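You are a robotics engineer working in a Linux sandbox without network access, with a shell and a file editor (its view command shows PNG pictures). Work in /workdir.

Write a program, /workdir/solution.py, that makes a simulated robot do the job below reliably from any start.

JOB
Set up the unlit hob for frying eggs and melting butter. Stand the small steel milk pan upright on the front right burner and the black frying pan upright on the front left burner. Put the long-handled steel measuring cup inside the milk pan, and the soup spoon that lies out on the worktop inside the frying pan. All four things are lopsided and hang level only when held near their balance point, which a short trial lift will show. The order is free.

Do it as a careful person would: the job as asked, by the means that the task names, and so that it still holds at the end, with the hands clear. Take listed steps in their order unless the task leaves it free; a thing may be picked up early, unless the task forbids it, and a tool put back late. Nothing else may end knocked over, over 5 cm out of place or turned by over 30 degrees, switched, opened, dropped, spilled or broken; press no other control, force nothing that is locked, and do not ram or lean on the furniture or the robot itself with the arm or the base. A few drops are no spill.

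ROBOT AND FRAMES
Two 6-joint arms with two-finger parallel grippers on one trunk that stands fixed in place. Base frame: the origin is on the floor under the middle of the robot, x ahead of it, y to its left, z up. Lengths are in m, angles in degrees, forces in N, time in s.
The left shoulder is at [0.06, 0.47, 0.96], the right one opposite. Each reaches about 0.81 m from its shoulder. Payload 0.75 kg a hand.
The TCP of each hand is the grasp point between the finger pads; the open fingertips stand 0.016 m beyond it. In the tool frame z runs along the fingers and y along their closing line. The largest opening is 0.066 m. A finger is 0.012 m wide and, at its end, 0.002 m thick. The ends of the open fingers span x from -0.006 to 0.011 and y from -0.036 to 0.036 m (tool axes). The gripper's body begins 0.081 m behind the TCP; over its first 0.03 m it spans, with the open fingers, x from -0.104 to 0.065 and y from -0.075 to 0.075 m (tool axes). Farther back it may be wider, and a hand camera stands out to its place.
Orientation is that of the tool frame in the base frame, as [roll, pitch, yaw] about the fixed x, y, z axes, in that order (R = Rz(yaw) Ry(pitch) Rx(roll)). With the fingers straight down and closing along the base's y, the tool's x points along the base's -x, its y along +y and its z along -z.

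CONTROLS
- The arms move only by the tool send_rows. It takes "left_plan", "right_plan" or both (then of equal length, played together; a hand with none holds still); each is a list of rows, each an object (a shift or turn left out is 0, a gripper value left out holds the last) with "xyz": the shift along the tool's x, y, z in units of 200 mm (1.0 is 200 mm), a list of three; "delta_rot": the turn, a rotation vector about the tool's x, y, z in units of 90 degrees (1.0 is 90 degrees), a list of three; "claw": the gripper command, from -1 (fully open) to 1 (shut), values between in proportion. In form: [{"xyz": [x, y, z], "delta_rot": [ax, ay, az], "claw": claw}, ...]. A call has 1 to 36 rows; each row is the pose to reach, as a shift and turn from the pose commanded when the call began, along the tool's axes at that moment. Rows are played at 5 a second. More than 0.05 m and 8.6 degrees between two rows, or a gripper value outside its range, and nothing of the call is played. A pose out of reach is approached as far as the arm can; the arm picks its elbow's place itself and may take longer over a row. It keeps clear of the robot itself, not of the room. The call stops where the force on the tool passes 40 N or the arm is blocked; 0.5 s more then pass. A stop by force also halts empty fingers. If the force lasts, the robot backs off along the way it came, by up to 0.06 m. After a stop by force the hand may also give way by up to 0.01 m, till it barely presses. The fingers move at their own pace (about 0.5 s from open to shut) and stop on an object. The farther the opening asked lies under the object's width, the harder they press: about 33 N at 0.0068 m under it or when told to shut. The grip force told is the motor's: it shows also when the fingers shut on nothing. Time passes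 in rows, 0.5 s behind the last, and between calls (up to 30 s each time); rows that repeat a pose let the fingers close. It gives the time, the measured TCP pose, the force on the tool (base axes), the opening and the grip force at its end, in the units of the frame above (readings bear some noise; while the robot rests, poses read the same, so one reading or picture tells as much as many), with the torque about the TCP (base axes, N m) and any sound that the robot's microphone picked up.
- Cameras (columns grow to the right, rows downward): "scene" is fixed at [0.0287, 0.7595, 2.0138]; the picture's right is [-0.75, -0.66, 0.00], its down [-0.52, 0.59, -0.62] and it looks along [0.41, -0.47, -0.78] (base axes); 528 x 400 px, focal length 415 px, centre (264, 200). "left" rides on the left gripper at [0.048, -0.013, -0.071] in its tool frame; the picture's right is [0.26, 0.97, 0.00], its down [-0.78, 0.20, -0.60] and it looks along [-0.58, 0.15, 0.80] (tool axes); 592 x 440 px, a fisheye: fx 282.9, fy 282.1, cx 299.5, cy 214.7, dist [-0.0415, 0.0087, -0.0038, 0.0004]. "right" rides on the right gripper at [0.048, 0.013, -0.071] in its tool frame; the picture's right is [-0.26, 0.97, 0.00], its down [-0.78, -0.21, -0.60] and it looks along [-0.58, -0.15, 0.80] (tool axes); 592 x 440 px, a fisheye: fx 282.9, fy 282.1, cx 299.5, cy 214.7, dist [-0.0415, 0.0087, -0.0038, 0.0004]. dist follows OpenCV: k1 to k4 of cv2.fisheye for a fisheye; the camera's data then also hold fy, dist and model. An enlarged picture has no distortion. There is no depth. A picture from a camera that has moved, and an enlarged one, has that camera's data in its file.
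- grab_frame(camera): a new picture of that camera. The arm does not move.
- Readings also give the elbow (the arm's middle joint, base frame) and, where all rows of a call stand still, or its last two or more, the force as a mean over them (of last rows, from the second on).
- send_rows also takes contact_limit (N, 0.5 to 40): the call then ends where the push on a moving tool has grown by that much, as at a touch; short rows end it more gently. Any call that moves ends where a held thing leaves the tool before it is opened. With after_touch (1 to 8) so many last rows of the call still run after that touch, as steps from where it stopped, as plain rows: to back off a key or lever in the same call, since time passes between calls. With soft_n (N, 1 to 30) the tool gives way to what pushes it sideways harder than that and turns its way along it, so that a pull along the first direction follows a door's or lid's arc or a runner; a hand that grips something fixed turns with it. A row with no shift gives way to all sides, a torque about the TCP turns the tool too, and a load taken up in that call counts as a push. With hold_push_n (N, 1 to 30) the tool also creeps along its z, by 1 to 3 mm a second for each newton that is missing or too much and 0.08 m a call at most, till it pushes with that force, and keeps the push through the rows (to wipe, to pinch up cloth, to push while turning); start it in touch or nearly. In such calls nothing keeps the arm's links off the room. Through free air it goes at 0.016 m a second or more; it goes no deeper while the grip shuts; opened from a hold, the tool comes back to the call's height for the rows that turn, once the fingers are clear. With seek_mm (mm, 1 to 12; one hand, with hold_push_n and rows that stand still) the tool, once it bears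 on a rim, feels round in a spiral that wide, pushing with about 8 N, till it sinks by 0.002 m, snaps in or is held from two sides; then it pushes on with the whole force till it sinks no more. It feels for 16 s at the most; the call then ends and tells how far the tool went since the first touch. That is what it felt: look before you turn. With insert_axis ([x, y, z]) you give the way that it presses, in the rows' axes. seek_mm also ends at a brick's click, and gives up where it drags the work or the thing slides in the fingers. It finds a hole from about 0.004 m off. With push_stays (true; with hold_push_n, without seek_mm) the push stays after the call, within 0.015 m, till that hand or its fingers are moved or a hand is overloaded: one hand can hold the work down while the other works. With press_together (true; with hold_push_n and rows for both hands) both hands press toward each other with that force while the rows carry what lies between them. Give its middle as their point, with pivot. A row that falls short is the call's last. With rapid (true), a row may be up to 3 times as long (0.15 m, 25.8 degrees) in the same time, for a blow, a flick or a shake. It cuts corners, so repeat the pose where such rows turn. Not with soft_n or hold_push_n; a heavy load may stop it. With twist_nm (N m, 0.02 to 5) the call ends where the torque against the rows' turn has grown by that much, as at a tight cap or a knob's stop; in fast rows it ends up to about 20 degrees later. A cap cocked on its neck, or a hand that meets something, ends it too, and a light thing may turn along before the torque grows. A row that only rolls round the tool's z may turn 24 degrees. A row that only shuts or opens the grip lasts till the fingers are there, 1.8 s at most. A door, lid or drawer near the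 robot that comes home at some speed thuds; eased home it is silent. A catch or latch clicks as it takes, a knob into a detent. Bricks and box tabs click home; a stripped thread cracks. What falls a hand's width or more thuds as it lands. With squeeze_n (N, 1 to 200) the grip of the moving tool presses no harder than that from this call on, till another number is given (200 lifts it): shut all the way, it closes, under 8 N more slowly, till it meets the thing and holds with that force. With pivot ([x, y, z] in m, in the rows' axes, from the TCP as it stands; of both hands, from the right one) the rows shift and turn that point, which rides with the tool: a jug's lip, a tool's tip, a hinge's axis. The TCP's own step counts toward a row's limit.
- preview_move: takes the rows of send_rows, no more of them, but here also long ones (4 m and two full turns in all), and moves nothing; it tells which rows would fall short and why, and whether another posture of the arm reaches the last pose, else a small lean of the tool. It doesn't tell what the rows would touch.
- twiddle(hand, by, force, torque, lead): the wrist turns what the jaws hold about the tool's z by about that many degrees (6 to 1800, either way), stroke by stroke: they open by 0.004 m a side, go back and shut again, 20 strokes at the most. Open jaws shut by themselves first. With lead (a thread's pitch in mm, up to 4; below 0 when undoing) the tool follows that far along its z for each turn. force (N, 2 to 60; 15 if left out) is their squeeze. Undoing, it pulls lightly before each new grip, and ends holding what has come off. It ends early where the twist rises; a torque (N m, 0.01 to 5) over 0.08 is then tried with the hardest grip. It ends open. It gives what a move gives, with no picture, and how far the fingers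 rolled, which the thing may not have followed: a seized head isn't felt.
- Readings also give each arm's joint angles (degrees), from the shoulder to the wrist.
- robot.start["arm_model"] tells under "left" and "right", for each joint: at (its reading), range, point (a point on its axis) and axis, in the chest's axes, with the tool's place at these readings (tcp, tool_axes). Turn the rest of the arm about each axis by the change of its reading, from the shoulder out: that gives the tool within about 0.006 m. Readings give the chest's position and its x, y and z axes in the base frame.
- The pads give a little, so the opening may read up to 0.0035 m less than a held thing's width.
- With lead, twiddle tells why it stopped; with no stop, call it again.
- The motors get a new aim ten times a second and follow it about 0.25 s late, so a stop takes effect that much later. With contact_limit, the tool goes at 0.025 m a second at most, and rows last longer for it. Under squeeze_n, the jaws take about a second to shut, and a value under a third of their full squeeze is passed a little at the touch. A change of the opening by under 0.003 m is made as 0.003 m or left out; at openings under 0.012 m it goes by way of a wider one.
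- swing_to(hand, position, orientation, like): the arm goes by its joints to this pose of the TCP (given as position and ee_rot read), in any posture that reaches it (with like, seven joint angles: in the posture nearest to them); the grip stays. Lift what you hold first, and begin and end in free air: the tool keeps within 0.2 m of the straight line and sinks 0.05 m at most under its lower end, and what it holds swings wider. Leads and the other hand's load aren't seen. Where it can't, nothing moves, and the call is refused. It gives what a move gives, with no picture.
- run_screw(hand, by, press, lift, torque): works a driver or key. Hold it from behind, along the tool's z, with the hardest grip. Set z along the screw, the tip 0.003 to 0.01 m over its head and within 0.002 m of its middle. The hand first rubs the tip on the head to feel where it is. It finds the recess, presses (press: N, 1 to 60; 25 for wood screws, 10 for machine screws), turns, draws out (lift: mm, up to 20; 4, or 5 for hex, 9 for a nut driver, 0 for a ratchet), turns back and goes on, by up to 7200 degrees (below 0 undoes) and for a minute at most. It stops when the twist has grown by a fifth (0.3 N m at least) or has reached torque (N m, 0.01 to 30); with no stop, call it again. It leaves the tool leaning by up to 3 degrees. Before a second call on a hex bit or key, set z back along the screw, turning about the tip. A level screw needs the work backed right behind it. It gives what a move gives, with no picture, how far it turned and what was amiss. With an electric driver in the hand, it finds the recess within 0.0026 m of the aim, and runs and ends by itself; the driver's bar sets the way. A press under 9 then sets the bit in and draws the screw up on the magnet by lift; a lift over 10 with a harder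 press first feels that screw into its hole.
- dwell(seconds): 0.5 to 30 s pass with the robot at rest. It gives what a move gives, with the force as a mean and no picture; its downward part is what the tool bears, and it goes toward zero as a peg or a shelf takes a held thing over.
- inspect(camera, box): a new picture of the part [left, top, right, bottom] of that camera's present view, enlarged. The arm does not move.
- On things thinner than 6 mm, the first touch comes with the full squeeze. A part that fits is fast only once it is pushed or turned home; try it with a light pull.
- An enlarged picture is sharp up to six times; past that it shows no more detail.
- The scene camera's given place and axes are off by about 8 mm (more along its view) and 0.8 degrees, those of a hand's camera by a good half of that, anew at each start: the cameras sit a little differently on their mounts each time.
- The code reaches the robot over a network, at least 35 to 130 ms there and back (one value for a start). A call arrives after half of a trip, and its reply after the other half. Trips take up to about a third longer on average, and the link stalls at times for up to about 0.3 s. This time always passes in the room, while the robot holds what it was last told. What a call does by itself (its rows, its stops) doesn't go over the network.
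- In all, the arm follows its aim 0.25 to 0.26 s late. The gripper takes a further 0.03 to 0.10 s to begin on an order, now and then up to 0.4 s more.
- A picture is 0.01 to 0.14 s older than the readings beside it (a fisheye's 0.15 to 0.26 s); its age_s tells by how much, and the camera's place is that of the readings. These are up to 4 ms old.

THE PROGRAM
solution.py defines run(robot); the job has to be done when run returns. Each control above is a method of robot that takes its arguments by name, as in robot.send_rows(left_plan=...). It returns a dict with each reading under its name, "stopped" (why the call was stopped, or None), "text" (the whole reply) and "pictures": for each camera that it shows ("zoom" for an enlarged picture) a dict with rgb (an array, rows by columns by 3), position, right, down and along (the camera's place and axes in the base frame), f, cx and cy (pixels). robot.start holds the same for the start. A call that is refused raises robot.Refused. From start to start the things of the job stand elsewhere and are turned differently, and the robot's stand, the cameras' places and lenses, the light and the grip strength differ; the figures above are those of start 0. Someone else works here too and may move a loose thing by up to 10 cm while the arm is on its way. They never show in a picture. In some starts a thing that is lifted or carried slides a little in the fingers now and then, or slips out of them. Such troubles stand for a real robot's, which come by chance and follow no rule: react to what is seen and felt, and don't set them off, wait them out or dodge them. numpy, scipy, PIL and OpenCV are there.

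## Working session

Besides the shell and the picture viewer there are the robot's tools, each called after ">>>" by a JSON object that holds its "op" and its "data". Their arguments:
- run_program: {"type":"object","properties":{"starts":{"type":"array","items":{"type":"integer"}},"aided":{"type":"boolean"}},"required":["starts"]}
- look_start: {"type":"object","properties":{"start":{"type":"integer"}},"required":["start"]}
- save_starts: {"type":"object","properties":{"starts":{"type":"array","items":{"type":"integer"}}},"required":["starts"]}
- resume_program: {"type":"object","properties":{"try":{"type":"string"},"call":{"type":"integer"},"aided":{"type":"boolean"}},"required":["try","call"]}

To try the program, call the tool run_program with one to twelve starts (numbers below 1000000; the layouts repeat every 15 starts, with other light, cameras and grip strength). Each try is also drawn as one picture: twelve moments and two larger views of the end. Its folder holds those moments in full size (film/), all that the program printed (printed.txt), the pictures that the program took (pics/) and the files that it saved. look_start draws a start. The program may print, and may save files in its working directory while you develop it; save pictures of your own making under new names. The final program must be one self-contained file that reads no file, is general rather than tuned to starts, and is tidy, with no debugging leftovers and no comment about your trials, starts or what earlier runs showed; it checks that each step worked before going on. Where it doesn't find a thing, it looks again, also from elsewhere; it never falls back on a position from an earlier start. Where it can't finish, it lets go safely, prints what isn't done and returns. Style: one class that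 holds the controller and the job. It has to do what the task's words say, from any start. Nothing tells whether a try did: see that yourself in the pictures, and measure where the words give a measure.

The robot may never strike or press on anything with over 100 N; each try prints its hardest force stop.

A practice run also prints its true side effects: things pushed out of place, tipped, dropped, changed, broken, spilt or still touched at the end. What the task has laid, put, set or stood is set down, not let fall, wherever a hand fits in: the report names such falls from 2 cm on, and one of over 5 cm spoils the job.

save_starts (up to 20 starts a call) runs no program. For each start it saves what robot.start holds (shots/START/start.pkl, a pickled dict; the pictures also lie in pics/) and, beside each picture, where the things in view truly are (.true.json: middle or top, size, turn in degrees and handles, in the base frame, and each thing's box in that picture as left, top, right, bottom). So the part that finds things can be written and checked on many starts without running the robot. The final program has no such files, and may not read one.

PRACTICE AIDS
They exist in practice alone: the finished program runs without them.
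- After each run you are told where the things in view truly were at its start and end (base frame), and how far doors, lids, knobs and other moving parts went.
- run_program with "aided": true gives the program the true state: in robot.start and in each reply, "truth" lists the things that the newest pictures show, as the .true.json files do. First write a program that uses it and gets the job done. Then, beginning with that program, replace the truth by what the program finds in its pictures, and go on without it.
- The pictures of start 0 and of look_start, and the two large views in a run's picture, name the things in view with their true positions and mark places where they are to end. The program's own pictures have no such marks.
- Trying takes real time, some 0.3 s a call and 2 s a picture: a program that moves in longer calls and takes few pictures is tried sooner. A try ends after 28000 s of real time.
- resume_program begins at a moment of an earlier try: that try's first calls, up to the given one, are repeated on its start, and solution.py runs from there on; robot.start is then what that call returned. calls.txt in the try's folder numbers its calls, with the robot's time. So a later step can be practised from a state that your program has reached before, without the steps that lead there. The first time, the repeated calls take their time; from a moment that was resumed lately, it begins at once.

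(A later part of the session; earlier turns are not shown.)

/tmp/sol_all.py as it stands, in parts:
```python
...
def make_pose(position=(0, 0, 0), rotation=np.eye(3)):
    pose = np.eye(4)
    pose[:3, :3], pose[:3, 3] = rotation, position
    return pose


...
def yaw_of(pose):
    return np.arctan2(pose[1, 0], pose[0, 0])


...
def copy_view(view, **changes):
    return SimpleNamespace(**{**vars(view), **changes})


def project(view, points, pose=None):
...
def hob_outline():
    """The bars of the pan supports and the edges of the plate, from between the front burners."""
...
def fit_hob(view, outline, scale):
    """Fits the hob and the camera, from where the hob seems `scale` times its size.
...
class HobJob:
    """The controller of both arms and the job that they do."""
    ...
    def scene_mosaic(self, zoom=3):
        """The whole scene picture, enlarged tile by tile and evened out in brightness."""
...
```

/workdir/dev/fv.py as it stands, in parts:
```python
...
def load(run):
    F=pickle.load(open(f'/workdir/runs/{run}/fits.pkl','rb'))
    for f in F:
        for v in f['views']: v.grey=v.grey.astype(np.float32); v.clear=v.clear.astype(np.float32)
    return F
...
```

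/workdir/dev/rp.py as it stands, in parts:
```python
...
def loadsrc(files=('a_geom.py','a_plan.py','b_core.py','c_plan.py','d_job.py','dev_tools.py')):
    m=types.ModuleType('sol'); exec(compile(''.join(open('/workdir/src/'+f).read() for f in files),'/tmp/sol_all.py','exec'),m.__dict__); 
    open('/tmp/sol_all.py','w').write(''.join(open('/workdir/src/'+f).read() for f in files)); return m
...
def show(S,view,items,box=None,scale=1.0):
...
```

>>> {"op": "run_program", "data": {"starts": [53,54,55,56,57,58,59,60], "aided": false}}

```text
start 53: the program ran to its end; ended at 265 s after 277 calls; force stops 0; side effects: none; picture: runs/022_start53/film.png
truly, at the start (base frame, m): milk pan middle [0.389, -0.55, 0.959], turned -177.0 degrees; front right burner top [0.535, -0.31, 0.957], turned -90.0 degrees; frying pan middle [0.436, 0.404, 0.948], turned 175.0 degrees; front left burner top [0.535, 0.14, 0.957], turned -90.0 degrees; measuring cup middle [0.367, -0.718, 0.936], turned -166.0 degrees; soup spoon middle [0.37, 0.6, 0.919], turned 0.0 degrees; front right burner knob middle [0.398, -0.217, 0.93], turned to 0.0 degrees (shut 0.0, open 180.0); back right burner knob middle [0.398, -0.151, 0.93], turned to 0.0 degrees (shut 0.0, open 180.0); front left burner knob middle [0.398, 0.047, 0.93], turned to 0.0 degrees (shut 0.0, open 180.0); middle burner knob middle [0.398, -0.085, 0.93], turned to 0.0 degrees (shut 0.0, open 180.0); back left burner knob middle [0.398, -0.019, 0.93], turned to 0.0 degrees (shut 0.0, open 180.0); oven temperature knob middle [0.266, -0.205, 0.812], turned to 0.0 degrees (shut 0.0, open 290.0); front left burner cap middle [0.535, 0.14, 0.938], turned -90.0 degrees; front right burner cap middle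 [0.535, -0.31, 0.938], turned -90.0 degrees; oven function knob middle [0.266, -0.015, 0.812], turned to -0.0 degrees (shut 0.0, open 180.0); right pan support middle [0.64, -0.308, 0.938], turned -90.0 degrees
truly, at the end (base frame, m): milk pan middle [0.459, -0.306, 1.006], turned -180.0 degrees; front right burner top [0.535, -0.31, 0.957], turned -90.0 degrees; frying pan middle [0.454, 0.142, 0.995], turned 180.0 degrees; front left burner top [0.535, 0.14, 0.957], turned -90.0 degrees; measuring cup middle [0.511, -0.333, 1.0], turned -135.0 degrees; soup spoon middle [0.534, 0.14, 0.971], turned -7.0 degrees; oven temperature knob middle [0.266, -0.205, 0.812], turned to 0.0 degrees (shut 0.0, open 290.0); front right burner knob middle [0.398, -0.217, 0.93], turned to 0.0 degrees (shut 0.0, open 180.0); back right burner knob middle [0.398, -0.151, 0.93], turned to 0.0 degrees (shut 0.0, open 180.0); middle burner knob middle [0.398, -0.085, 0.93], turned to 0.0 degrees (shut 0.0, open 180.0); front left burner knob middle [0.398, 0.047, 0.93], turned to 0.0 degrees (shut 0.0, open 180.0); back left burner knob middle [0.398, -0.019, 0.93], turned to 0.0 degrees (shut 0.0, open 180.0)
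truly, parts that move: front right burner knob turns from 0 (shut) to 180 (open) degrees: 0 at the start, 0 to 0 on the way, 0 at the end; back right burner knob turns from 0 (shut) to 180 (open) degrees: 0 at the start, 0 to 0 on the way, 0 at the end; front left burner knob turns from 0 (shut) to 180 (open) degrees: 0 at the start, 0 to 0 on the way, 0 at the end; middle burner knob turns from 0 (shut) to 180 (open) degrees: 0 at the start, 0 to 0 on the way, 0 at the end; back left burner knob turns from 0 (shut) to 180 (open) degrees: 0 at the start, 0 to 0 on the way, 0 at the end; oven temperature knob turns from 0 (shut) to 290 (open) degrees: 0 at the start, 0 to 0 on the way, 0 at the end; oven function knob turns from 0 (shut) to 180 (open) degrees: -0 at the start, -0 to -0 on the way, -0 at the end; top cutlery drawer slides from 0 (shut) to 433 (open) mm: 0 at the start, 0 to 0 on the way, 0 at the end

start 54: the program ran to its end; ended at 476 s after 383 calls; force stops 0; side effects: none; picture: runs/022_start54/film.png
truly, at the start (base frame, m): milk pan middle [0.309, -0.407, 0.959], turned 95.0 degrees; front right burner top [0.535, -0.26, 0.957], turned -90.0 degrees; frying pan middle [0.5, 0.547, 0.948], turned 90.0 degrees; front left burner top [0.535, 0.19, 0.957], turned -90.0 degrees; measuring cup middle [0.328, -0.816, 0.936], turned -110.0 degrees; soup spoon middle [0.298, 0.609, 0.919], turned -79.0 degrees; front left burner knob middle [0.398, 0.097, 0.93], turned to 0.0 degrees (shut 0.0, open 180.0); back left burner knob middle [0.398, 0.031, 0.93], turned to 0.0 degrees (shut 0.0, open 180.0); front right burner knob middle [0.398, -0.167, 0.93], turned to 0.0 degrees (shut 0.0, open 180.0); back right burner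 knob middle [0.398, -0.101, 0.93], turned to 0.0 degrees (shut 0.0, open 180.0); middle burner knob middle [0.398, -0.035, 0.93], turned to 0.0 degrees (shut 0.0, open 180.0); oven temperature knob middle [0.266, -0.155, 0.812], turned to -0.0 degrees (shut 0.0, open 290.0); oven function knob middle [0.266, 0.035, 0.812], turned to -0.0 degrees (shut 0.0, open 180.0); front left burner cap middle [0.535, 0.19, 0.938], turned -90.0 degrees; front right burner cap middle [0.535, -0.26, 0.938], turned -90.0 degrees; left pan support middle [0.64, 0.188, 0.938], turned -90.0 degrees
truly, at the end (base frame, m): milk pan middle [0.309, -0.407, 0.959], turned 95.0 degrees; front right burner top [0.535, -0.26, 0.957], turned -90.0 degrees; frying pan middle [0.5, 0.547, 0.948], turned 90.0 degrees; front left burner top [0.535, 0.19, 0.957], turned -90.0 degrees; measuring cup middle [0.328, -0.816, 0.936], turned -110.0 degrees; soup spoon middle [0.298, 0.609, 0.919], turned -79.0 degrees; oven temperature knob middle [0.266, -0.155, 0.812], turned to -0.0 degrees (shut 0.0, open 290.0); front right burner knob middle [0.398, -0.167, 0.93], turned to 0.0 degrees (shut 0.0, open 180.0); front left burner knob middle [0.398, 0.097, 0.93], turned to 0.0 degrees (shut 0.0, open 180.0); back right burner knob middle [0.398, -0.101, 0.93], turned to 0.0 degrees (shut 0.0, open 180.0); oven function knob middle [0.266, 0.035, 0.812], turned to -0.0 degrees (shut 0.0, open 180.0); back left burner knob middle [0.398, 0.031, 0.93], turned to 0.0 degrees (shut 0.0, open 180.0); middle burner knob middle [0.398, -0.035, 0.93], turned to 0.0 degrees (shut 0.0, open 180.0)
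truly, parts that move: front left burner knob turns from 0 (shut) to 180 (open) degrees: 0 at the start, 0 to 0 on the way, 0 at the end; back left burner knob turns from 0 (shut) to 180 (open) degrees: 0 at the start, 0 to 0 on the way, 0 at the end; front right burner knob turns from 0 (shut) to 180 (open) degrees: 0 at the start, 0 to 0 on the way, 0 at the end; back right burner knob turns from 0 (shut) to 180 (open) degrees: 0 at the start, 0 to 0 on the way, 0 at the end; middle burner knob turns from 0 (shut) to 180 (open) degrees: 0 at the start, 0 to 0 on the way, 0 at the end; oven temperature knob turns from 0 (shut) to 290 (open) degrees: -0 at the start, -0 to -0 on the way, -0 at the end; oven function knob turns from 0 (shut) to 180 (open) degrees: -0 at the start, -0 to -0 on the way, -0 at the end; kettle switch turns from 0 (shut) to 14 (open) degrees: -0 at the start, -0 to -0 on the way, -0 at the end
Not done: the frying pan isn't seen in its place.
Not done: the soup spoon isn't seen in its place.
Not done: the milk pan isn't seen in its place.
Not done: the measuring cup isn't seen in its place.

start 55: the program ran to its end; ended at 262 s after 262 calls; force stops 0; side effects: none; picture: runs/022_start55/film.png
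truly, at the start (base frame, m): milk pan middle [0.473, -0.425, 0.959], turned 90.0 degrees; front right burner top [0.585, -0.26, 0.957], turned -90.0 degrees; frying pan middle [0.55, 0.547, 0.948], turned 90.0 degrees; front left burner top [0.585, 0.19, 0.957], turned -90.0 degrees; measuring cup middle [0.488, -0.706, 0.936], turned 108.0 degrees; soup spoon middle [0.356, 0.671, 0.919], turned 103.0 degrees; front right burner knob middle [0.448, -0.167, 0.93], turned to 0.0 degrees (shut 0.0, open 180.0); back right burner knob middle [0.448, -0.101, 0.93], turned to 0.0 degrees (shut 0.0, open 180.0); front left burner knob middle [0.448, 0.097, 0.93], turned to 0.0 degrees (shut 0.0, open 180.0); back left burner knob middle [0.448, 0.031, 0.93], turned to 0.0 degrees (shut 0.0, open 180.0); middle burner knob middle [0.448, -0.035, 0.93], turned to 0.0 degrees (shut 0.0, open 180.0); oven temperature knob middle [0.316, -0.155, 0.812], turned to 0.0 degrees (shut 0.0, open 290.0); oven function knob middle [0.316, 0.035, 0.812], turned to -0.0 degrees (shut 0.0, open 180.0); front right burner cap middle [0.585, -0.26, 0.938], turned -90.0 degrees; front left burner cap middle [0.585, 0.19, 0.938], turned -90.0 degrees; right pan support middle [0.69, -0.258, 0.938], turned -90.0 degrees
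truly, at the end (base frame, m): milk pan middle [0.589, -0.184, 1.006], turned 90.0 degrees; front right burner top [0.585, -0.26, 0.957], turned -90.0 degrees; frying pan middle [0.586, 0.263, 0.995], turned 88.0 degrees; front left burner top [0.585, 0.19, 0.957], turned -90.0 degrees; measuring cup middle [0.544, -0.271, 1.001], turned -165.0 degrees; soup spoon middle [0.575, 0.188, 0.971], turned -32.0 degrees; oven temperature knob middle [0.316, -0.155, 0.812], turned to 0.0 degrees (shut 0.0, open 290.0); front right burner knob middle [0.448, -0.167, 0.93], turned to 0.0 degrees (shut 0.0, open 180.0); back right burner knob middle [0.448, -0.101, 0.93], turned to 0.0 degrees (shut 0.0, open 180.0); front left burner knob middle [0.448, 0.097, 0.93], turned to 0.0 degrees (shut 0.0, open 180.0); middle burner knob middle [0.448, -0.035, 0.93], turned to 0.0 degrees (shut 0.0, open 180.0); back left burner knob middle [0.448, 0.031, 0.93], turned to 0.0 degrees (shut 0.0, open 180.0)
truly, parts that move: front right burner knob turns from 0 (shut) to 180 (open) degrees: 0 at the start, 0 to 0 on the way, 0 at the end; back right burner knob turns from 0 (shut) to 180 (open) degrees: 0 at the start, 0 to 0 on the way, 0 at the end; front left burner knob turns from 0 (shut) to 180 (open) degrees: 0 at the start, 0 to 0 on the way, 0 at the end; back left burner knob turns from 0 (shut) to 180 (open) degrees: 0 at the start, 0 to 0 on the way, 0 at the end; middle burner knob turns from 0 (shut) to 180 (open) degrees: 0 at the start, 0 to 0 on the way, 0 at the end; oven temperature knob turns from 0 (shut) to 290 (open) degrees: 0 at the start, 0 to 0 on the way, 0 at the end; oven function knob turns from 0 (shut) to 180 (open) degrees: -0 at the start, -0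 to -0 on the way, -0 at the end; built-in fridge door turns from 0 (shut) to 90 (open) degrees: 0 at the start, 0 to 0 on the way, 0 at the end

start 56: the program ran to its end; ended at 242 s after 264 calls; force stops 0; side effects: none; picture: runs/022_start56/film.png
truly, at the start (base frame, m): milk pan middle [0.416, -0.51, 0.959], turned 174.0 degrees; front right burner top [0.585, -0.26, 0.957], turned -90.0 degrees; frying pan middle [0.55, 0.547, 0.948], turned 90.0 degrees; front left burner top [0.585, 0.19, 0.957], turned -90.0 degrees; measuring cup middle [0.368, -0.732, 0.936], turned 156.0 degrees; soup spoon middle [0.341, 0.562, 0.919], turned -77.0 degrees; front right burner knob middle [0.448, -0.167, 0.93], turned to 0.0 degrees (shut 0.0, open 180.0); front left burner knob middle [0.448, 0.097, 0.93], turned to 0.0 degrees (shut 0.0, open 180.0); back left burner knob middle [0.448, 0.031, 0.93], turned to 0.0 degrees (shut 0.0, open 180.0); back right burner knob middle [0.448, -0.101, 0.93], turned to 0.0 degrees (shut 0.0, open 180.0); middle burner knob middle [0.448, -0.035, 0.93], turned to 0.0 degrees (shut 0.0, open 180.0); oven temperature knob middle [0.316, -0.155, 0.812], turned to -0.0 degrees (shut 0.0, open 290.0); oven function knob middle [0.316, 0.035, 0.812], turned to -0.0 degrees (shut 0.0, open 180.0); front right burner cap middle [0.585, -0.26, 0.938], turned -90.0 degrees; front left burner cap middle [0.585, 0.19, 0.938], turned -90.0 degrees; right pan support middle [0.69, -0.258, 0.938], turned -90.0 degrees
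truly, at the end (base frame, m): milk pan middle [0.51, -0.258, 1.006], turned 180.0 degrees; front right burner top [0.585, -0.26, 0.957], turned -90.0 degrees; frying pan middle [0.592, 0.267, 0.995], turned 84.0 degrees; front left burner top [0.585, 0.19, 0.957], turned -90.0 degrees; measuring cup middle [0.56, -0.285, 1.0], turned -135.0 degrees; soup spoon middle [0.581, 0.187, 0.971], turned -36.0 degrees; oven temperature knob middle [0.316, -0.155, 0.812], turned to -0.0 degrees (shut 0.0, open 290.0); front right burner knob middle [0.448, -0.167, 0.93], turned to 0.0 degrees (shut 0.0, open 180.0); back right burner knob middle [0.448, -0.101, 0.93], turned to 0.0 degrees (shut 0.0, open 180.0); front left burner knob middle [0.448, 0.097, 0.93], turned to 0.0 degrees (shut 0.0, open 180.0); middle burner knob middle [0.448, -0.035, 0.93], turned to 0.0 degrees (shut 0.0, open 180.0)
truly, parts that move: front right burner knob turns from 0 (shut) to 180 (open) degrees: 0 at the start, 0 to 0 on the way, 0 at the end; front left burner knob turns from 0 (shut) to 180 (open) degrees: 0 at the start, 0 to 0 on the way, 0 at the end; back left burner knob turns from 0 (shut) to 180 (open) degrees: 0 at the start, 0 to 0 on the way, 0 at the end; back right burner knob turns from 0 (shut) to 180 (open) degrees: 0 at the start, 0 to 0 on the way, 0 at the end; middle burner knob turns from 0 (shut) to 180 (open) degrees: 0 at the start, 0 to 0 on the way, 0 at the end; oven temperature knob turns from 0 (shut) to 290 (open) degrees: -0 at the start, -0 to -0 on the way, -0 at the end; oven function knob turns from 0 (shut) to 180 (open) degrees: -0 at the start, -0 to -0 on the way, -0 at the end; built-in fridge door turns from 0 (shut) to 90 (open) degrees: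 0 at the start, 0 to 0 on the way, 0 at the end

start 57: the program ran to its end; ended at 305 s after 283 calls; force stops 0; side effects: none; picture: runs/022_start57/film.png
truly, at the start (base frame, m): milk pan middle [0.394, -0.491, 0.959], turned -169.0 degrees; front right burner top [0.585, -0.26, 0.957], turned -90.0 degrees; frying pan middle [0.55, 0.547, 0.948], turned 90.0 degrees; front left burner top [0.585, 0.19, 0.957], turned -90.0 degrees; measuring cup middle [0.49, -0.702, 0.936], turned -100.0 degrees; soup spoon middle [0.378, 0.681, 0.919], turned -90.0 degrees; front left burner knob middle [0.448, 0.097, 0.93], turned to 0.0 degrees (shut 0.0, open 180.0); back right burner knob middle [0.448, -0.101, 0.93], turned to 0.0 degrees (shut 0.0, open 180.0); front right burner knob middle [0.448, -0.167, 0.93], turned to 0.0 degrees (shut 0.0, open 180.0); back left burner knob middle [0.448, 0.031, 0.93], turned to 0.0 degrees (shut 0.0, open 180.0); middle burner knob middle [0.448, -0.035, 0.93], turned to 0.0 degrees (shut 0.0, open 180.0); oven temperature knob middle [0.316, -0.155, 0.812], turned to -0.0 degrees (shut 0.0, open 290.0); oven function knob middle [0.316, 0.035, 0.812], turned to 0.0 degrees (shut 0.0, open 180.0); front left burner cap middle [0.585, 0.19, 0.938], turned -90.0 degrees; front right burner cap middle [0.585, -0.26, 0.938], turned -90.0 degrees
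truly, at the end (base frame, m): milk pan middle [0.51, -0.256, 1.006], turned -179.0 degrees; front right burner top [0.585, -0.26, 0.957], turned -90.0 degrees; frying pan middle [0.586, 0.268, 0.995], turned 88.0 degrees; front left burner top [0.585, 0.19, 0.957], turned -90.0 degrees; measuring cup middle [0.607, -0.247, 0.999], turned 16.0 degrees; soup spoon middle [0.581, 0.191, 0.971], turned -32.0 degrees; oven temperature knob middle [0.316, -0.155, 0.812], turned to -0.0 degrees (shut 0.0, open 290.0); front right burner knob middle [0.448, -0.167, 0.93], turned to 0.0 degrees (shut 0.0, open 180.0); back right burner knob middle [0.448, -0.101, 0.93], turned to 0.0 degrees (shut 0.0, open 180.0); front left burner knob middle [0.448, 0.097, 0.93], turned to 0.0 degrees (shut 0.0, open 180.0)
truly, parts that move: front left burner knob turns from 0 (shut) to 180 (open) degrees: 0 at the start, 0 to 0 on the way, 0 at the end; back right burner knob turns from 0 (shut) to 180 (open) degrees: 0 at the start, 0 to 0 on the way, 0 at the end; front right burner knob turns from 0 (shut) to 180 (open) degrees: 0 at the start, 0 to 0 on the way, 0 at the end; back left burner knob turns from 0 (shut) to 180 (open) degrees: 0 at the start, 0 to 0 on the way, 0 at the end; middle burner knob turns from 0 (shut) to 180 (open) degrees: 0 at the start, 0 to 0 on the way, 0 at the end; oven temperature knob turns from 0 (shut) to 290 (open) degrees: -0 at the start, -0 to -0 on the way, -0 at the end; oven function knob turns from 0 (shut) to 180 (open) degrees: 0 at the start, 0 to 0 on the way, 0 at the end; built-in fridge door turns from 0 (shut) to 90 (open) degrees: 0 at the start, 0 to 0 on the way, 0 at the end

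start 58: the program ran to its end; ended at 249 s after 268 calls; force stops 0; side effects: none; picture: runs/022_start58/film.png
truly, at the start (base frame, m): milk pan middle [0.423, -0.475, 0.959], turned 90.0 degrees; front right burner top [0.535, -0.31, 0.957], turned -90.0 degrees; frying pan middle [0.5, 0.497, 0.948], turned 90.0 degrees; front left burner top [0.535, 0.14, 0.957], turned -90.0 degrees; measuring cup middle [0.342, -0.72, 0.936], turned -1.0 degrees; soup spoon middle [0.316, 0.601, 0.919], turned -74.0 degrees; front right burner knob middle [0.398, -0.217, 0.93], turned to 0.0 degrees (shut 0.0, open 180.0); back right burner knob middle [0.398, -0.151, 0.93], turned to 0.0 degrees (shut 0.0, open 180.0); middle burner knob middle [0.398, -0.085, 0.93], turned to 0.0 degrees (shut 0.0, open 180.0); back left burner knob middle [0.398, -0.019, 0.93], turned to 0.0 degrees (shut 0.0, open 180.0); oven temperature knob middle [0.266, -0.205, 0.812], turned to -0.0 degrees (shut 0.0, open 290.0); front right burner cap middle [0.535, -0.31, 0.938], turned -90.0 degrees; front left burner knob middle [0.398, 0.047, 0.93], turned to 0.0 degrees (shut 0.0, open 180.0); boiled egg middle [0.752, 0.376, 1.063], turned 0.0 degrees; oven function knob middle [0.266, -0.015, 0.812], turned to 0.0 degrees (shut 0.0, open 180.0); boiled egg middle [0.752, 0.314, 1.063], turned 0.0 degrees
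truly, at the end (base frame, m): milk pan middle [0.449, -0.305, 1.006], turned 175.0 degrees; front right burner top [0.535, -0.31, 0.957], turned -90.0 degrees; frying pan middle [0.546, 0.216, 0.995], turned 82.0 degrees; front left burner top [0.535, 0.14, 0.957], turned -90.0 degrees; measuring cup middle [0.548, -0.313, 0.999], turned 5.0 degrees; soup spoon middle [0.538, 0.138, 0.971], turned -38.0 degrees; oven temperature knob middle [0.266, -0.205, 0.812], turned to -0.0 degrees (shut 0.0, open 290.0); front right burner knob middle [0.398, -0.217, 0.93], turned to 0.0 degrees (shut 0.0, open 180.0); back right burner knob middle [0.398, -0.151, 0.93], turned to 0.0 degrees (shut 0.0, open 180.0); middle burner knob middle [0.398, -0.085, 0.93], turned to 0.0 degrees (shut 0.0, open 180.0); front left burner knob middle [0.398, 0.047, 0.93], turned to 0.0 degrees (shut 0.0, open 180.0); back left burner knob middle [0.398, -0.019, 0.93], turned to 0.0 degrees (shut 0.0, open 180.0)
truly, parts that move: front right burner knob turns from 0 (shut) to 180 (open) degrees: 0 at the start, 0 to 0 on the way, 0 at the end; back right burner knob turns from 0 (shut) to 180 (open) degrees: 0 at the start, 0 to 0 on the way, 0 at the end; middle burner knob turns from 0 (shut) to 180 (open) degrees: 0 at the start, 0 to 0 on the way, 0 at the end; back left burner knob turns from 0 (shut) to 180 (open) degrees: 0 at the start, 0 to 0 on the way, 0 at the end; oven temperature knob turns from 0 (shut) to 290 (open) degrees: -0 at the start, -0 to -0 on the way, -0 at the end; front left burner knob turns from 0 (shut) to 180 (open) degrees: 0 at the start, 0 to 0 on the way, 0 at the end; oven function knob turns from 0 (shut) to 180 (open) degrees: 0 at the start,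 0 to 0 on the way, 0 at the end; built-in fridge door turns from 0 (shut) to 90 (open) degrees: 0 at the start, 0 to 0 on the way, 0 at the end

start 59: the program ran to its end; ended at 361 s after 392 calls; force stops 0; side effects: none; picture: runs/022_start59/film.png
truly, at the start (base frame, m): milk pan middle [0.423, -0.375, 0.959], turned 90.0 degrees; front right burner top [0.535, -0.21, 0.957], turned -90.0 degrees; frying pan middle [0.5, 0.597, 0.948], turned 90.0 degrees; front left burner top [0.535, 0.24, 0.957], turned -90.0 degrees; measuring cup middle [0.41, -0.609, 0.936], turned 27.0 degrees; soup spoon middle [0.37, 0.7, 0.919], turned 0.0 degrees; front left burner knob middle [0.398, 0.147, 0.93], turned to 0.0 degrees (shut 0.0, open 180.0); back left burner knob middle [0.398, 0.081, 0.93], turned to 0.0 degrees (shut 0.0, open 180.0); front right burner knob middle [0.398, -0.117, 0.93], turned to 0.0 degrees (shut 0.0, open 180.0); back right burner knob middle [0.398, -0.051, 0.93], turned to 0.0 degrees (shut 0.0, open 180.0); middle burner knob middle [0.398, 0.015, 0.93], turned to 0.0 degrees (shut 0.0, open 180.0); oven function knob middle [0.266, 0.085, 0.812], turned to 0.0 degrees (shut 0.0, open 180.0); oven temperature knob middle [0.266, -0.105, 0.812], turned to 0.0 degrees (shut 0.0, open 290.0); front right burner cap middle [0.535, -0.21, 0.938], turned -90.0 degrees; front left burner cap middle [0.535, 0.24, 0.938], turned -90.0 degrees; left pan support middle [0.64, 0.238, 0.938], turned -90.0 degrees
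truly, at the end (base frame, m): milk pan middle [0.461, -0.21, 1.006], turned 180.0 degrees; front right burner top [0.535, -0.21, 0.957], turned -90.0 degrees; frying pan middle [0.536, 0.321, 0.995], turned 90.0 degrees; front left burner top [0.535, 0.24, 0.957], turned -90.0 degrees; measuring cup middle [0.555, -0.193, 0.999], turned 61.0 degrees; soup spoon middle [0.537, 0.247, 0.971], turned -1.0 degrees; front left burner knob middle [0.398, 0.147, 0.93], turned to 0.0 degrees (shut 0.0, open 180.0); oven temperature knob middle [0.266, -0.105, 0.812], turned to 0.0 degrees (shut 0.0, open 290.0); front right burner knob middle [0.398, -0.117, 0.93], turned to 0.0 degrees (shut 0.0, open 180.0); back left burner knob middle [0.398, 0.081, 0.93], turned to 0.0 degrees (shut 0.0, open 180.0); back right burner knob middle [0.398, -0.051, 0.93], turned to 0.0 degrees (shut 0.0, open 180.0); middle burner knob middle [0.398, 0.015, 0.93], turned to 0.0 degrees (shut 0.0, open 180.0)
truly, parts that move: front left burner knob turns from 0 (shut) to 180 (open) degrees: 0 at the start, 0 to 0 on the way, 0 at the end; back left burner knob turns from 0 (shut) to 180 (open) degrees: 0 at the start, 0 to 0 on the way, 0 at the end; front right burner knob turns from 0 (shut) to 180 (open) degrees: 0 at the start, 0 to 0 on the way, 0 at the end; back right burner knob turns from 0 (shut) to 180 (open) degrees: 0 at the start, 0 to 0 on the way, 0 at the end; middle burner knob turns from 0 (shut) to 180 (open) degrees: 0 at the start, 0 to 0 on the way, 0 at the end; oven function knob turns from 0 (shut) to 180 (open) degrees: 0 at the start, 0 to 0 on the way, 0 at the end; oven temperature knob turns from 0 (shut) to 290 (open) degrees: 0 at the start, 0 to 0 on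 the way, 0 at the end; built-in fridge door turns from 0 (shut) to 90 (open) degrees: 0 at the start, 0 to 0 on the way, 0 at the end

start 60: the program ran to its end; ended at 380 s after 372 calls; force stops 0; side effects: none; picture: runs/022_start60/film.png
truly, at the start (base frame, m): milk pan middle [0.443, -0.463, 0.959], turned -172.0 degrees; front right burner top [0.635, -0.21, 0.957], turned -90.0 degrees; frying pan middle [0.584, 0.501, 0.948], turned 178.0 degrees; front left burner top [0.635, 0.24, 0.957], turned -90.0 degrees; measuring cup middle [0.433, -0.644, 0.936], turned 177.0 degrees; soup spoon middle [0.598, 0.754, 0.919], turned -107.0 degrees; front right burner knob middle [0.498, -0.117, 0.93], turned to 0.0 degrees (shut 0.0, open 180.0); front left burner knob middle [0.498, 0.147, 0.93], turned to 0.0 degrees (shut 0.0, open 180.0); back left burner knob middle [0.498, 0.081, 0.93], turned to 0.0 degrees (shut 0.0, open 180.0); back right burner knob middle [0.498, -0.051, 0.93], turned to 0.0 degrees (shut 0.0, open 180.0); middle burner knob middle [0.498, 0.015, 0.93], turned to 0.0 degrees (shut 0.0, open 180.0); oven temperature knob middle [0.366, -0.105, 0.812], turned to -0.0 degrees (shut 0.0, open 290.0); oven function knob middle [0.366, 0.085, 0.812], turned to -0.0 degrees (shut 0.0, open 180.0); front right burner cap middle [0.635, -0.21, 0.938], turned -90.0 degrees; front left burner cap middle [0.635, 0.24, 0.938], turned -90.0 degrees
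truly, at the end (base frame, m): milk pan middle [0.559, -0.205, 1.006], turned 179.0 degrees; front right burner top [0.635, -0.21, 0.957], turned -90.0 degrees; frying pan middle [0.558, 0.244, 0.995], turned 179.0 degrees; front left burner top [0.635, 0.24, 0.957], turned -90.0 degrees; measuring cup middle [0.604, -0.236, 1.0], turned -138.0 degrees; soup spoon middle [0.628, 0.24, 0.971], turned 141.0 degrees; oven temperature knob middle [0.366, -0.105, 0.812], turned to -0.0 degrees (shut 0.0, open 290.0)
truly, parts that move: front right burner knob turns from 0 (shut) to 180 (open) degrees: 0 at the start, 0 to 0 on the way, 0 at the end; front left burner knob turns from 0 (shut) to 180 (open) degrees: 0 at the start, 0 to 0 on the way, 0 at the end; back left burner knob turns from 0 (shut) to 180 (open) degrees: 0 at the start, 0 to 0 on the way, 0 at the end; back right burner knob turns from 0 (shut) to 180 (open) degrees: 0 at the start, 0 to 0 on the way, 0 at the end; middle burner knob turns from 0 (shut) to 180 (open) degrees: 0 at the start, 0 to 0 on the way, 0 at the end; oven temperature knob turns from 0 (shut) to 290 (open) degrees: -0 at the start, -0 to -0 on the way, -0 at the end; oven function knob turns from 0 (shut) to 180 (open) degrees: -0 at the start, -0 to -0 on the way, -0 at the end; kettle switch turns from 0 (shut) to 14 (open) degrees: 0 at the start, 0 to 0 on the way, 0 at the end
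```

```bash
cd /workdir; ls runs/022_start54 runs/022_start54/pics | head -24; ls runs/022_start54/pics | wc -l; awk '{print $4}' runs/022_start54/calls.txt | uniq -c | head -40 | awk '{printf "%s×%s ", $2, $1}'
```

```text
runs/022_start54:
calls.txt
film
film.png
pics
printed.txt
solution.py

runs/022_start54/pics:
000_left.json
000_left.png
000_right.json
000_right.png
000_scene.json
000_scene.png
003_scene.json
003_scene.png
004_zoom.json
004_zoom.png
005_zoom.json
005_zoom.png
006_zoom.json
006_zoom.png
007_zoom.json
494
swing_to×2 grab_frame×1 inspect×9 swing_to×2 grab_frame×1 inspect×9 swing_to×2 grab_frame×1 inspect×9 swing_to×1 grab_frame×1 swing_to×1 grab_frame×2 swing_to×1 grab_frame×1 swing_to×1 grab_frame×1 send_rows×2 swing_to×1 grab_frame×1 swing_to×1 grab_frame×2 swing_to×1 grab_frame×1 swing_to×1 grab_frame×1 swing_to×1 grab_frame×1 inspect×9 swing_to×2 grab_frame×1 swing_to×1 grab_frame×2 swing_to×1 grab_frame×1 swing_to×1 grab_frame×1 send_rows×2 swing_to×1 grab_frame×1 
```

View /workdir/runs/022_start54/film.png

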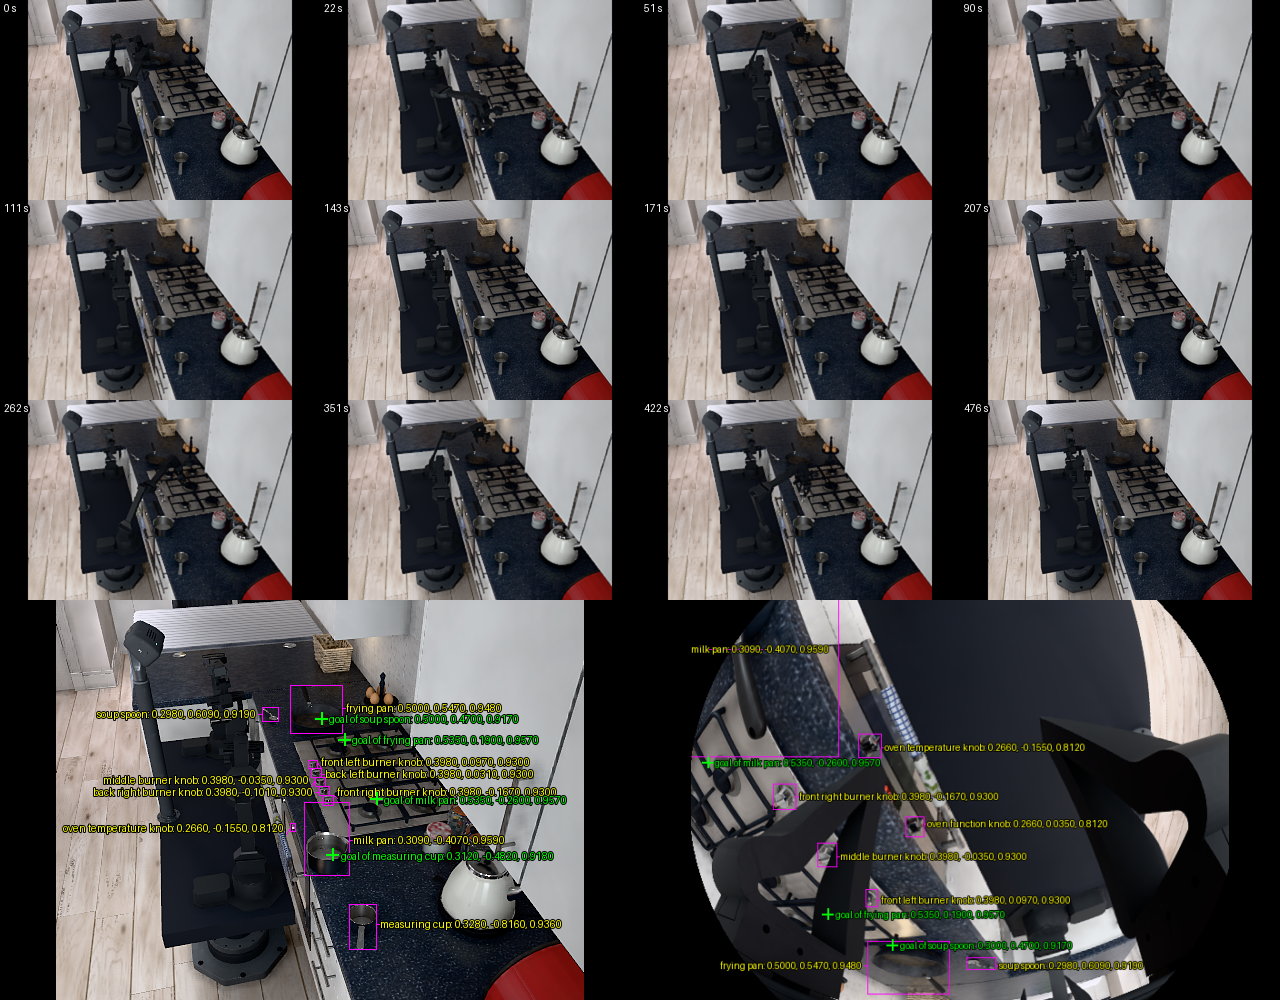

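```bash
cd /workdir/dev; cat ../runs/022_start54/pics/004_zoom.json | tr -d ' \n' | cut -c1-400; echo; cat t24.py | head -30; cat > pp.py <<'E'
from rp import *
import json,glob,cv2,os
def pic(f):
    j=json.load(open(f[:-4]+'.json')); j={k:(np.array(v) if isinstance(v,list) else v) for k,v in j.items()}; j['rgb']=cv2.imread(f)[...,::-1].copy(); return j
def mosaics(S,run):
    fs=sorted(glob.glob(f'/workdir/runs/{run}/pics/*.png'),key=lambda f:int(os.path.basename(f).split('_')[0])); st=pickle.load(open('/workdir/shots/0/start.pkl','rb'))
    for i,f in enumerate(fs):
        if f.endswith('scene.png') and not f.endswith('/000_scene.png'):
            class R:
                start=st; k=i
                def grab_frame(s,**a): return {'pictures':{'scene':pic(fs[s.k])}}
                def inspect(s,**a): s.k+=1; return {'pictures':{'zoom':pic(fs[s.k])}}
            job=S.HobJob(R()); yield job,job.scene_mosaic()
E
cat > t33.py <<'E'
from pp import *
S=loadsrc(); o=S.hob_outline()
for n,(job,sc) in zip(range(3),mosaics(S,'022_start54')):
    fits=[S.fit_hob(sc,o,s) for s in np.linspace(.96,1.05,10)]
    print(' '.join('%.2f(%.3f,%.3f,%.0f)'%(f[0],*f[2][:2,3],np.degrees(S.yaw_of(f[2]))) for f in fits))
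    if n==0:
        f=max(fits,key=lambda f:f[0]); a=show(S,S.copy_view(sc,pose=f[1]),[(o,f[2],(0,0,255))]); b=show(S,sc,[(o,S.make_pose((.535,-.035,.91)),(0,255,0))])
        px=S.project(sc,np.array([.6,-.035,.95])).astype(int); sl=np.s_[max(px[1]-330,0):px[1]+330,max(px[0]-400,0):px[0]+400]; cv2.imwrite('/tmp/v.png',np.hstack([a[sl],b[sl]]))
E
python3 t33.py
```

```text
{"position":[-0.0472,-1.8132,2.1662],"right":[0.973,-0.2308,0.0],"down":[-0.1372,-0.5786,-0.8039],"along":[0.1855,0.7822,-0.5947],"f":1648.5,"cx":792.0,"cy":600.0,"age_s":0.028}

from rp import *
import glob,sys
from multiprocessing import Pool
S=loadsrc()
D=pickle.load(open('mosaics.pkl','rb'))
def view(run):
    v=D[run][0]; return S.SimpleNamespace(**{**vars(v),'grey':v.grey.astype(np.float32),'clear':v.clear.astype(np.float32),'edges':None})
def one(run):
    v=view(run); T=D[run][1]; job=S.HobJob.__new__(S.HobJob); t0=time.process_time(); ok=job.find_hob(v); dt=time.process_time()-t0
    if not ok: return run,'FAIL'
    SC=[round(float(S.fit_hob(view(run),S.hob_outline(),k)[0]),2) for k in (.95,.975,1,1.025,1.05)]
    sup=S.edge_support(v,S.hob_outline(),job.hob)[0].mean(); out=''
    if 'front left burner' in T:
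        b=T['front left burner']['top']; W=job.hob@np.linalg.inv(S.make_pose([b[0],b[1]-.225,.91]))
        for n in ('frying pan','milk pan'):
            if n in T:
                g=W@S.truth_pose(T[n]); p=S.fit_outline([v],S.thing_outline(S.SHAPES[n]),g,S.RESTING,(16,10,6,3,2)); out+=' %s'%np.round(1000*S.gap(g,p)[:2],1)
    return run,'%.2f'%sup,S.mm(job.scene_error),'yaw %.1f'%np.degrees(S.yaw_of(job.hob)),out,'%.1fs'%dt,SC
if __name__=='__main__':
    for r in Pool(2).map(one,list(D)): print(*r)
0.34(0.665,0.008,1) 0.29(0.608,-0.009,-1) 0.26(0.752,-0.027,1) 0.26(0.752,-0.027,1) 0.26(0.751,-0.027,1) 0.25(0.715,-0.040,-0) 0.27(0.760,-0.024,1) 0.20(0.549,0.144,-1) 0.17(0.565,0.122,-0) 0.17(0.563,0.134,-1)
0.32(0.638,-0.026,1) 0.32(0.638,-0.026,1) 0.25(0.748,-0.034,1) 0.25(0.748,-0.034,1) 0.25(0.714,-0.040,-0) 0.25(0.749,-0.033,1) 0.25(0.749,-0.033,1) 0.20(0.551,0.142,-1) 0.25(0.714,-0.040,-0) 0.18(0.673,-0.078,-1)
0.34(0.661,0.011,1) 0.29(0.606,-0.009,-1) 0.36(0.667,-0.014,1) 0.26(0.754,-0.026,1) 0.26(0.755,-0.026,1) 0.25(0.713,-0.041,-0) 0.25(0.739,-0.030,0) 0.20(0.550,0.145,-1) 0.17(0.562,0.122,-0) 0.16(0.564,0.134,-1)
```

View /tmp/v.png

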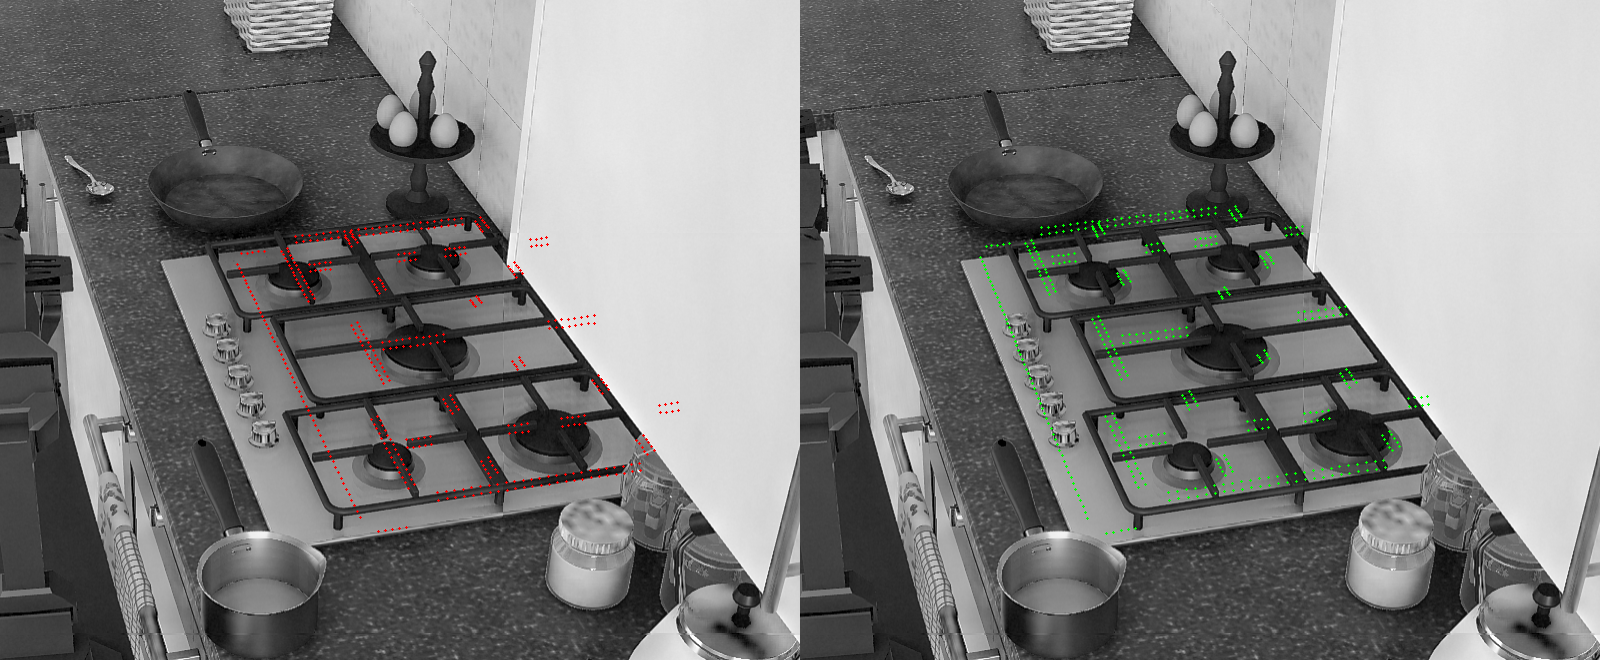

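>>> {"op": "save_starts", "data": {"starts": [1000,1001,1002,1003,1004,1005,1006,1007,1008,1009,1010,1011,1012,1013,1014,1015,1016,1017,1018,1019]}}

```text
shots/1000: start.pkl, pics/000_scene.true.json, pics/000_right.true.json, pics/000_left.true.json
shots/1001: start.pkl, pics/000_scene.true.json, pics/000_right.true.json, pics/000_left.true.json
shots/1002: start.pkl, pics/000_scene.true.json, pics/000_right.true.json, pics/000_left.true.json
shots/1003: start.pkl, pics/000_scene.true.json, pics/000_right.true.json, pics/000_left.true.json
shots/1004: start.pkl, pics/000_scene.true.json, pics/000_right.true.json, pics/000_left.true.json
shots/1005: start.pkl, pics/000_scene.true.json, pics/000_right.true.json, pics/000_left.true.json
shots/1006: start.pkl, pics/000_scene.true.json, pics/000_right.true.json, pics/000_left.true.json
shots/1007: start.pkl, pics/000_scene.true.json, pics/000_right.true.json, pics/000_left.true.json
shots/1008: start.pkl, pics/000_scene.true.json, pics/000_right.true.json, pics/000_left.true.json
shots/1009: start.pkl, pics/000_scene.true.json, pics/000_right.true.json, pics/000_left.true.json
shots/1010: start.pkl, pics/000_scene.true.json, pics/000_right.true.json, pics/000_left.true.json
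shots/1011: start.pkl, pics/000_scene.true.json, pics/000_right.true.json, pics/000_left.true.json
shots/1012: start.pkl, pics/000_scene.true.json, pics/000_right.true.json, pics/000_left.true.json
shots/1013: start.pkl, pics/000_scene.true.json, pics/000_right.true.json, pics/000_left.true.json
shots/1014: start.pkl, pics/000_scene.true.json, pics/000_right.true.json, pics/000_left.true.json
shots/1015: start.pkl, pics/000_scene.true.json, pics/000_right.true.json, pics/000_left.true.json
shots/1016: start.pkl, pics/000_scene.true.json, pics/000_right.true.json, pics/000_left.true.json
shots/1017: start.pkl, pics/000_scene.true.json, pics/000_right.true.json, pics/000_left.true.json
shots/1018: start.pkl, pics/000_scene.true.json, pics/000_right.true.json, pics/000_left.true.json
shots/1019: start.pkl, pics/000_scene.true.json, pics/000_right.true.json, pics/000_left.true.json
```

```bash
cd /workdir; ls shots | tr '\n' ' '; cd dev; python3 - <<'E'
import pickle,glob,numpy as np
D=pickle.load(open('mosaics.pkl','rb')); print(len(D))
for s in sorted(int(p.split('/')[-2]) for p in glob.glob('../shots/*/start.pkl'))[-20:]:
    p=pickle.load(open(f'../shots/{s}/start.pkl','rb'))['pictures']['scene']; print(s,s%15,np.round(p['position'],2),round(p['f']),end=' | ')
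E
```

```text
0 1 10 1000 1001 1002 1003 1004 1005 1006 1007 1008 1009 1010 1011 1012 1013 1014 1015 1016 1017 1018 1019 11 12 13 14 2 3 4 5 6 7 8 9 43
1000 10 [ 0.24 -0.91  1.94] 311 | 1001 11 [0.28 0.99 2.33] 425 | 1002 12 [0.32 0.7  2.11] 296 | 1003 13 [ 0.35 -1.13  2.21] 422 | 1004 14 [0.31 0.94 1.95] 323 | 1005 0 [ 0.4  -0.68  2.07] 301 | 1006 1 [ 0.17 -0.83  2.13] 308 | 1007 2 [0.16 0.71 2.1 ] 313 | 1008 3 [0.11 0.97 2.27] 410 | 1009 4 [0.3 1.  1.9] 300 | 1010 5 [ 0.03 -1.    1.81] 349 | 1011 6 [ 0.36 -1.15  2.16] 417 | 1012 7 [ 0.35 -1.22  2.23] 404 | 1013 8 [0.21 0.65 1.99] 299 | 1014 9 [ 0.39 -1.52  1.92] 468 | 1015 10 [0.38 1.02 1.79] 309 | 1016 11 [ 0.31 -1.13  2.26] 399 | 1017 12 [0.21 0.92 1.9 ] 314 | 1018 13 [ 0.34 -1.16  2.18] 426 | 1019 14 [0.17 1.27 2.08] 461 | 
```

>>> {"op": "save_starts", "data": {"starts": [1020,1021,1022,1023,1024,1025,1026,1027,1028,1029,1030,1031,1032,1033,1034,1035,1036,1037,1038,1039]}}

```text
shots/1020: start.pkl, pics/000_scene.true.json, pics/000_right.true.json, pics/000_left.true.json
shots/1021: start.pkl, pics/000_scene.true.json, pics/000_right.true.json, pics/000_left.true.json
shots/1022: start.pkl, pics/000_scene.true.json, pics/000_right.true.json, pics/000_left.true.json
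shots/1023: start.pkl, pics/000_scene.true.json, pics/000_right.true.json, pics/000_left.true.json
shots/1024: start.pkl, pics/000_scene.true.json, pics/000_right.true.json, pics/000_left.true.json
shots/1025: start.pkl, pics/000_scene.true.json, pics/000_right.true.json, pics/000_left.true.json
shots/1026: start.pkl, pics/000_scene.true.json, pics/000_right.true.json, pics/000_left.true.json
shots/1027: start.pkl, pics/000_scene.true.json, pics/000_right.true.json, pics/000_left.true.json
shots/1028: start.pkl, pics/000_scene.true.json, pics/000_right.true.json, pics/000_left.true.json
shots/1029: start.pkl, pics/000_scene.true.json, pics/000_right.true.json, pics/000_left.true.json
shots/1030: start.pkl, pics/000_scene.true.json, pics/000_right.true.json, pics/000_left.true.json
shots/1031: start.pkl, pics/000_scene.true.json, pics/000_right.true.json, pics/000_left.true.json
shots/1032: start.pkl, pics/000_scene.true.json, pics/000_right.true.json, pics/000_left.true.json
shots/1033: start.pkl, pics/000_scene.true.json, pics/000_right.true.json, pics/000_left.true.json
shots/1034: start.pkl, pics/000_scene.true.json, pics/000_right.true.json, pics/000_left.true.json
shots/1035: start.pkl, pics/000_scene.true.json, pics/000_right.true.json, pics/000_left.true.json
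shots/1036: start.pkl, pics/000_scene.true.json, pics/000_right.true.json, pics/000_left.true.json
shots/1037: start.pkl, pics/000_scene.true.json, pics/000_right.true.json, pics/000_left.true.json
shots/1038: start.pkl, pics/000_scene.true.json, pics/000_right.true.json, pics/000_left.true.json
shots/1039: start.pkl, pics/000_scene.true.json, pics/000_right.true.json, pics/000_left.true.json
```

>>> {"op": "save_starts", "data": {"starts": [1040,1041,1042,1043,1044,1045,1046,1047,1048,1049,1050,1051,1052,1053,1054,1055,1056,1057,1058,1059]}}

```text
shots/1040: start.pkl, pics/000_scene.true.json, pics/000_right.true.json, pics/000_left.true.json
shots/1041: start.pkl, pics/000_scene.true.json, pics/000_right.true.json, pics/000_left.true.json
shots/1042: start.pkl, pics/000_scene.true.json, pics/000_right.true.json, pics/000_left.true.json
shots/1043: start.pkl, pics/000_scene.true.json, pics/000_right.true.json, pics/000_left.true.json
shots/1044: start.pkl, pics/000_scene.true.json, pics/000_right.true.json, pics/000_left.true.json
shots/1045: start.pkl, pics/000_scene.true.json, pics/000_right.true.json, pics/000_left.true.json
shots/1046: start.pkl, pics/000_scene.true.json, pics/000_right.true.json, pics/000_left.true.json
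shots/1047: start.pkl, pics/000_scene.true.json, pics/000_right.true.json, pics/000_left.true.json
shots/1048: start.pkl, pics/000_scene.true.json, pics/000_right.true.json, pics/000_left.true.json
shots/1049: start.pkl, pics/000_scene.true.json, pics/000_right.true.json, pics/000_left.true.json
shots/1050: start.pkl, pics/000_scene.true.json, pics/000_right.true.json, pics/000_left.true.json
shots/1051: start.pkl, pics/000_scene.true.json, pics/000_right.true.json, pics/000_left.true.json
shots/1052: start.pkl, pics/000_scene.true.json, pics/000_right.true.json, pics/000_left.true.json
shots/1053: start.pkl, pics/000_scene.true.json, pics/000_right.true.json, pics/000_left.true.json
shots/1054: start.pkl, pics/000_scene.true.json, pics/000_right.true.json, pics/000_left.true.json
shots/1055: start.pkl, pics/000_scene.true.json, pics/000_right.true.json, pics/000_left.true.json
shots/1056: start.pkl, pics/000_scene.true.json, pics/000_right.true.json, pics/000_left.true.json
shots/1057: start.pkl, pics/000_scene.true.json, pics/000_right.true.json, pics/000_left.true.json
shots/1058: start.pkl, pics/000_scene.true.json, pics/000_right.true.json, pics/000_left.true.json
shots/1059: start.pkl, pics/000_scene.true.json, pics/000_right.true.json, pics/000_left.true.json
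```

>>> {"op": "save_starts", "data": {"starts": [1060,1061,1062,1063,1064,1065,1066,1067,1068,1069,1070,1071,1072,1073,1074,1075,1076,1077,1078,1079]}}

```text
shots/1060: start.pkl, pics/000_scene.true.json, pics/000_right.true.json, pics/000_left.true.json
shots/1061: start.pkl, pics/000_scene.true.json, pics/000_right.true.json, pics/000_left.true.json
shots/1062: start.pkl, pics/000_scene.true.json, pics/000_right.true.json, pics/000_left.true.json
shots/1063: start.pkl, pics/000_scene.true.json, pics/000_right.true.json, pics/000_left.true.json
shots/1064: start.pkl, pics/000_scene.true.json, pics/000_right.true.json, pics/000_left.true.json
shots/1065: start.pkl, pics/000_scene.true.json, pics/000_right.true.json, pics/000_left.true.json
shots/1066: start.pkl, pics/000_scene.true.json, pics/000_right.true.json, pics/000_left.true.json
shots/1067: start.pkl, pics/000_scene.true.json, pics/000_right.true.json, pics/000_left.true.json
shots/1068: start.pkl, pics/000_scene.true.json, pics/000_right.true.json, pics/000_left.true.json
shots/1069: start.pkl, pics/000_scene.true.json, pics/000_right.true.json, pics/000_left.true.json
shots/1070: start.pkl, pics/000_scene.true.json, pics/000_right.true.json, pics/000_left.true.json
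shots/1071: start.pkl, pics/000_scene.true.json, pics/000_right.true.json, pics/000_left.true.json
shots/1072: start.pkl, pics/000_scene.true.json, pics/000_right.true.json, pics/000_left.true.json
shots/1073: start.pkl, pics/000_scene.true.json, pics/000_right.true.json, pics/000_left.true.json
shots/1074: start.pkl, pics/000_scene.true.json, pics/000_right.true.json, pics/000_left.true.json
shots/1075: start.pkl, pics/000_scene.true.json, pics/000_right.true.json, pics/000_left.true.json
shots/1076: start.pkl, pics/000_scene.true.json, pics/000_right.true.json, pics/000_left.true.json
shots/1077: start.pkl, pics/000_scene.true.json, pics/000_right.true.json, pics/000_left.true.json
shots/1078: start.pkl, pics/000_scene.true.json, pics/000_right.true.json, pics/000_left.true.json
shots/1079: start.pkl, pics/000_scene.true.json, pics/000_right.true.json, pics/000_left.true.json
```

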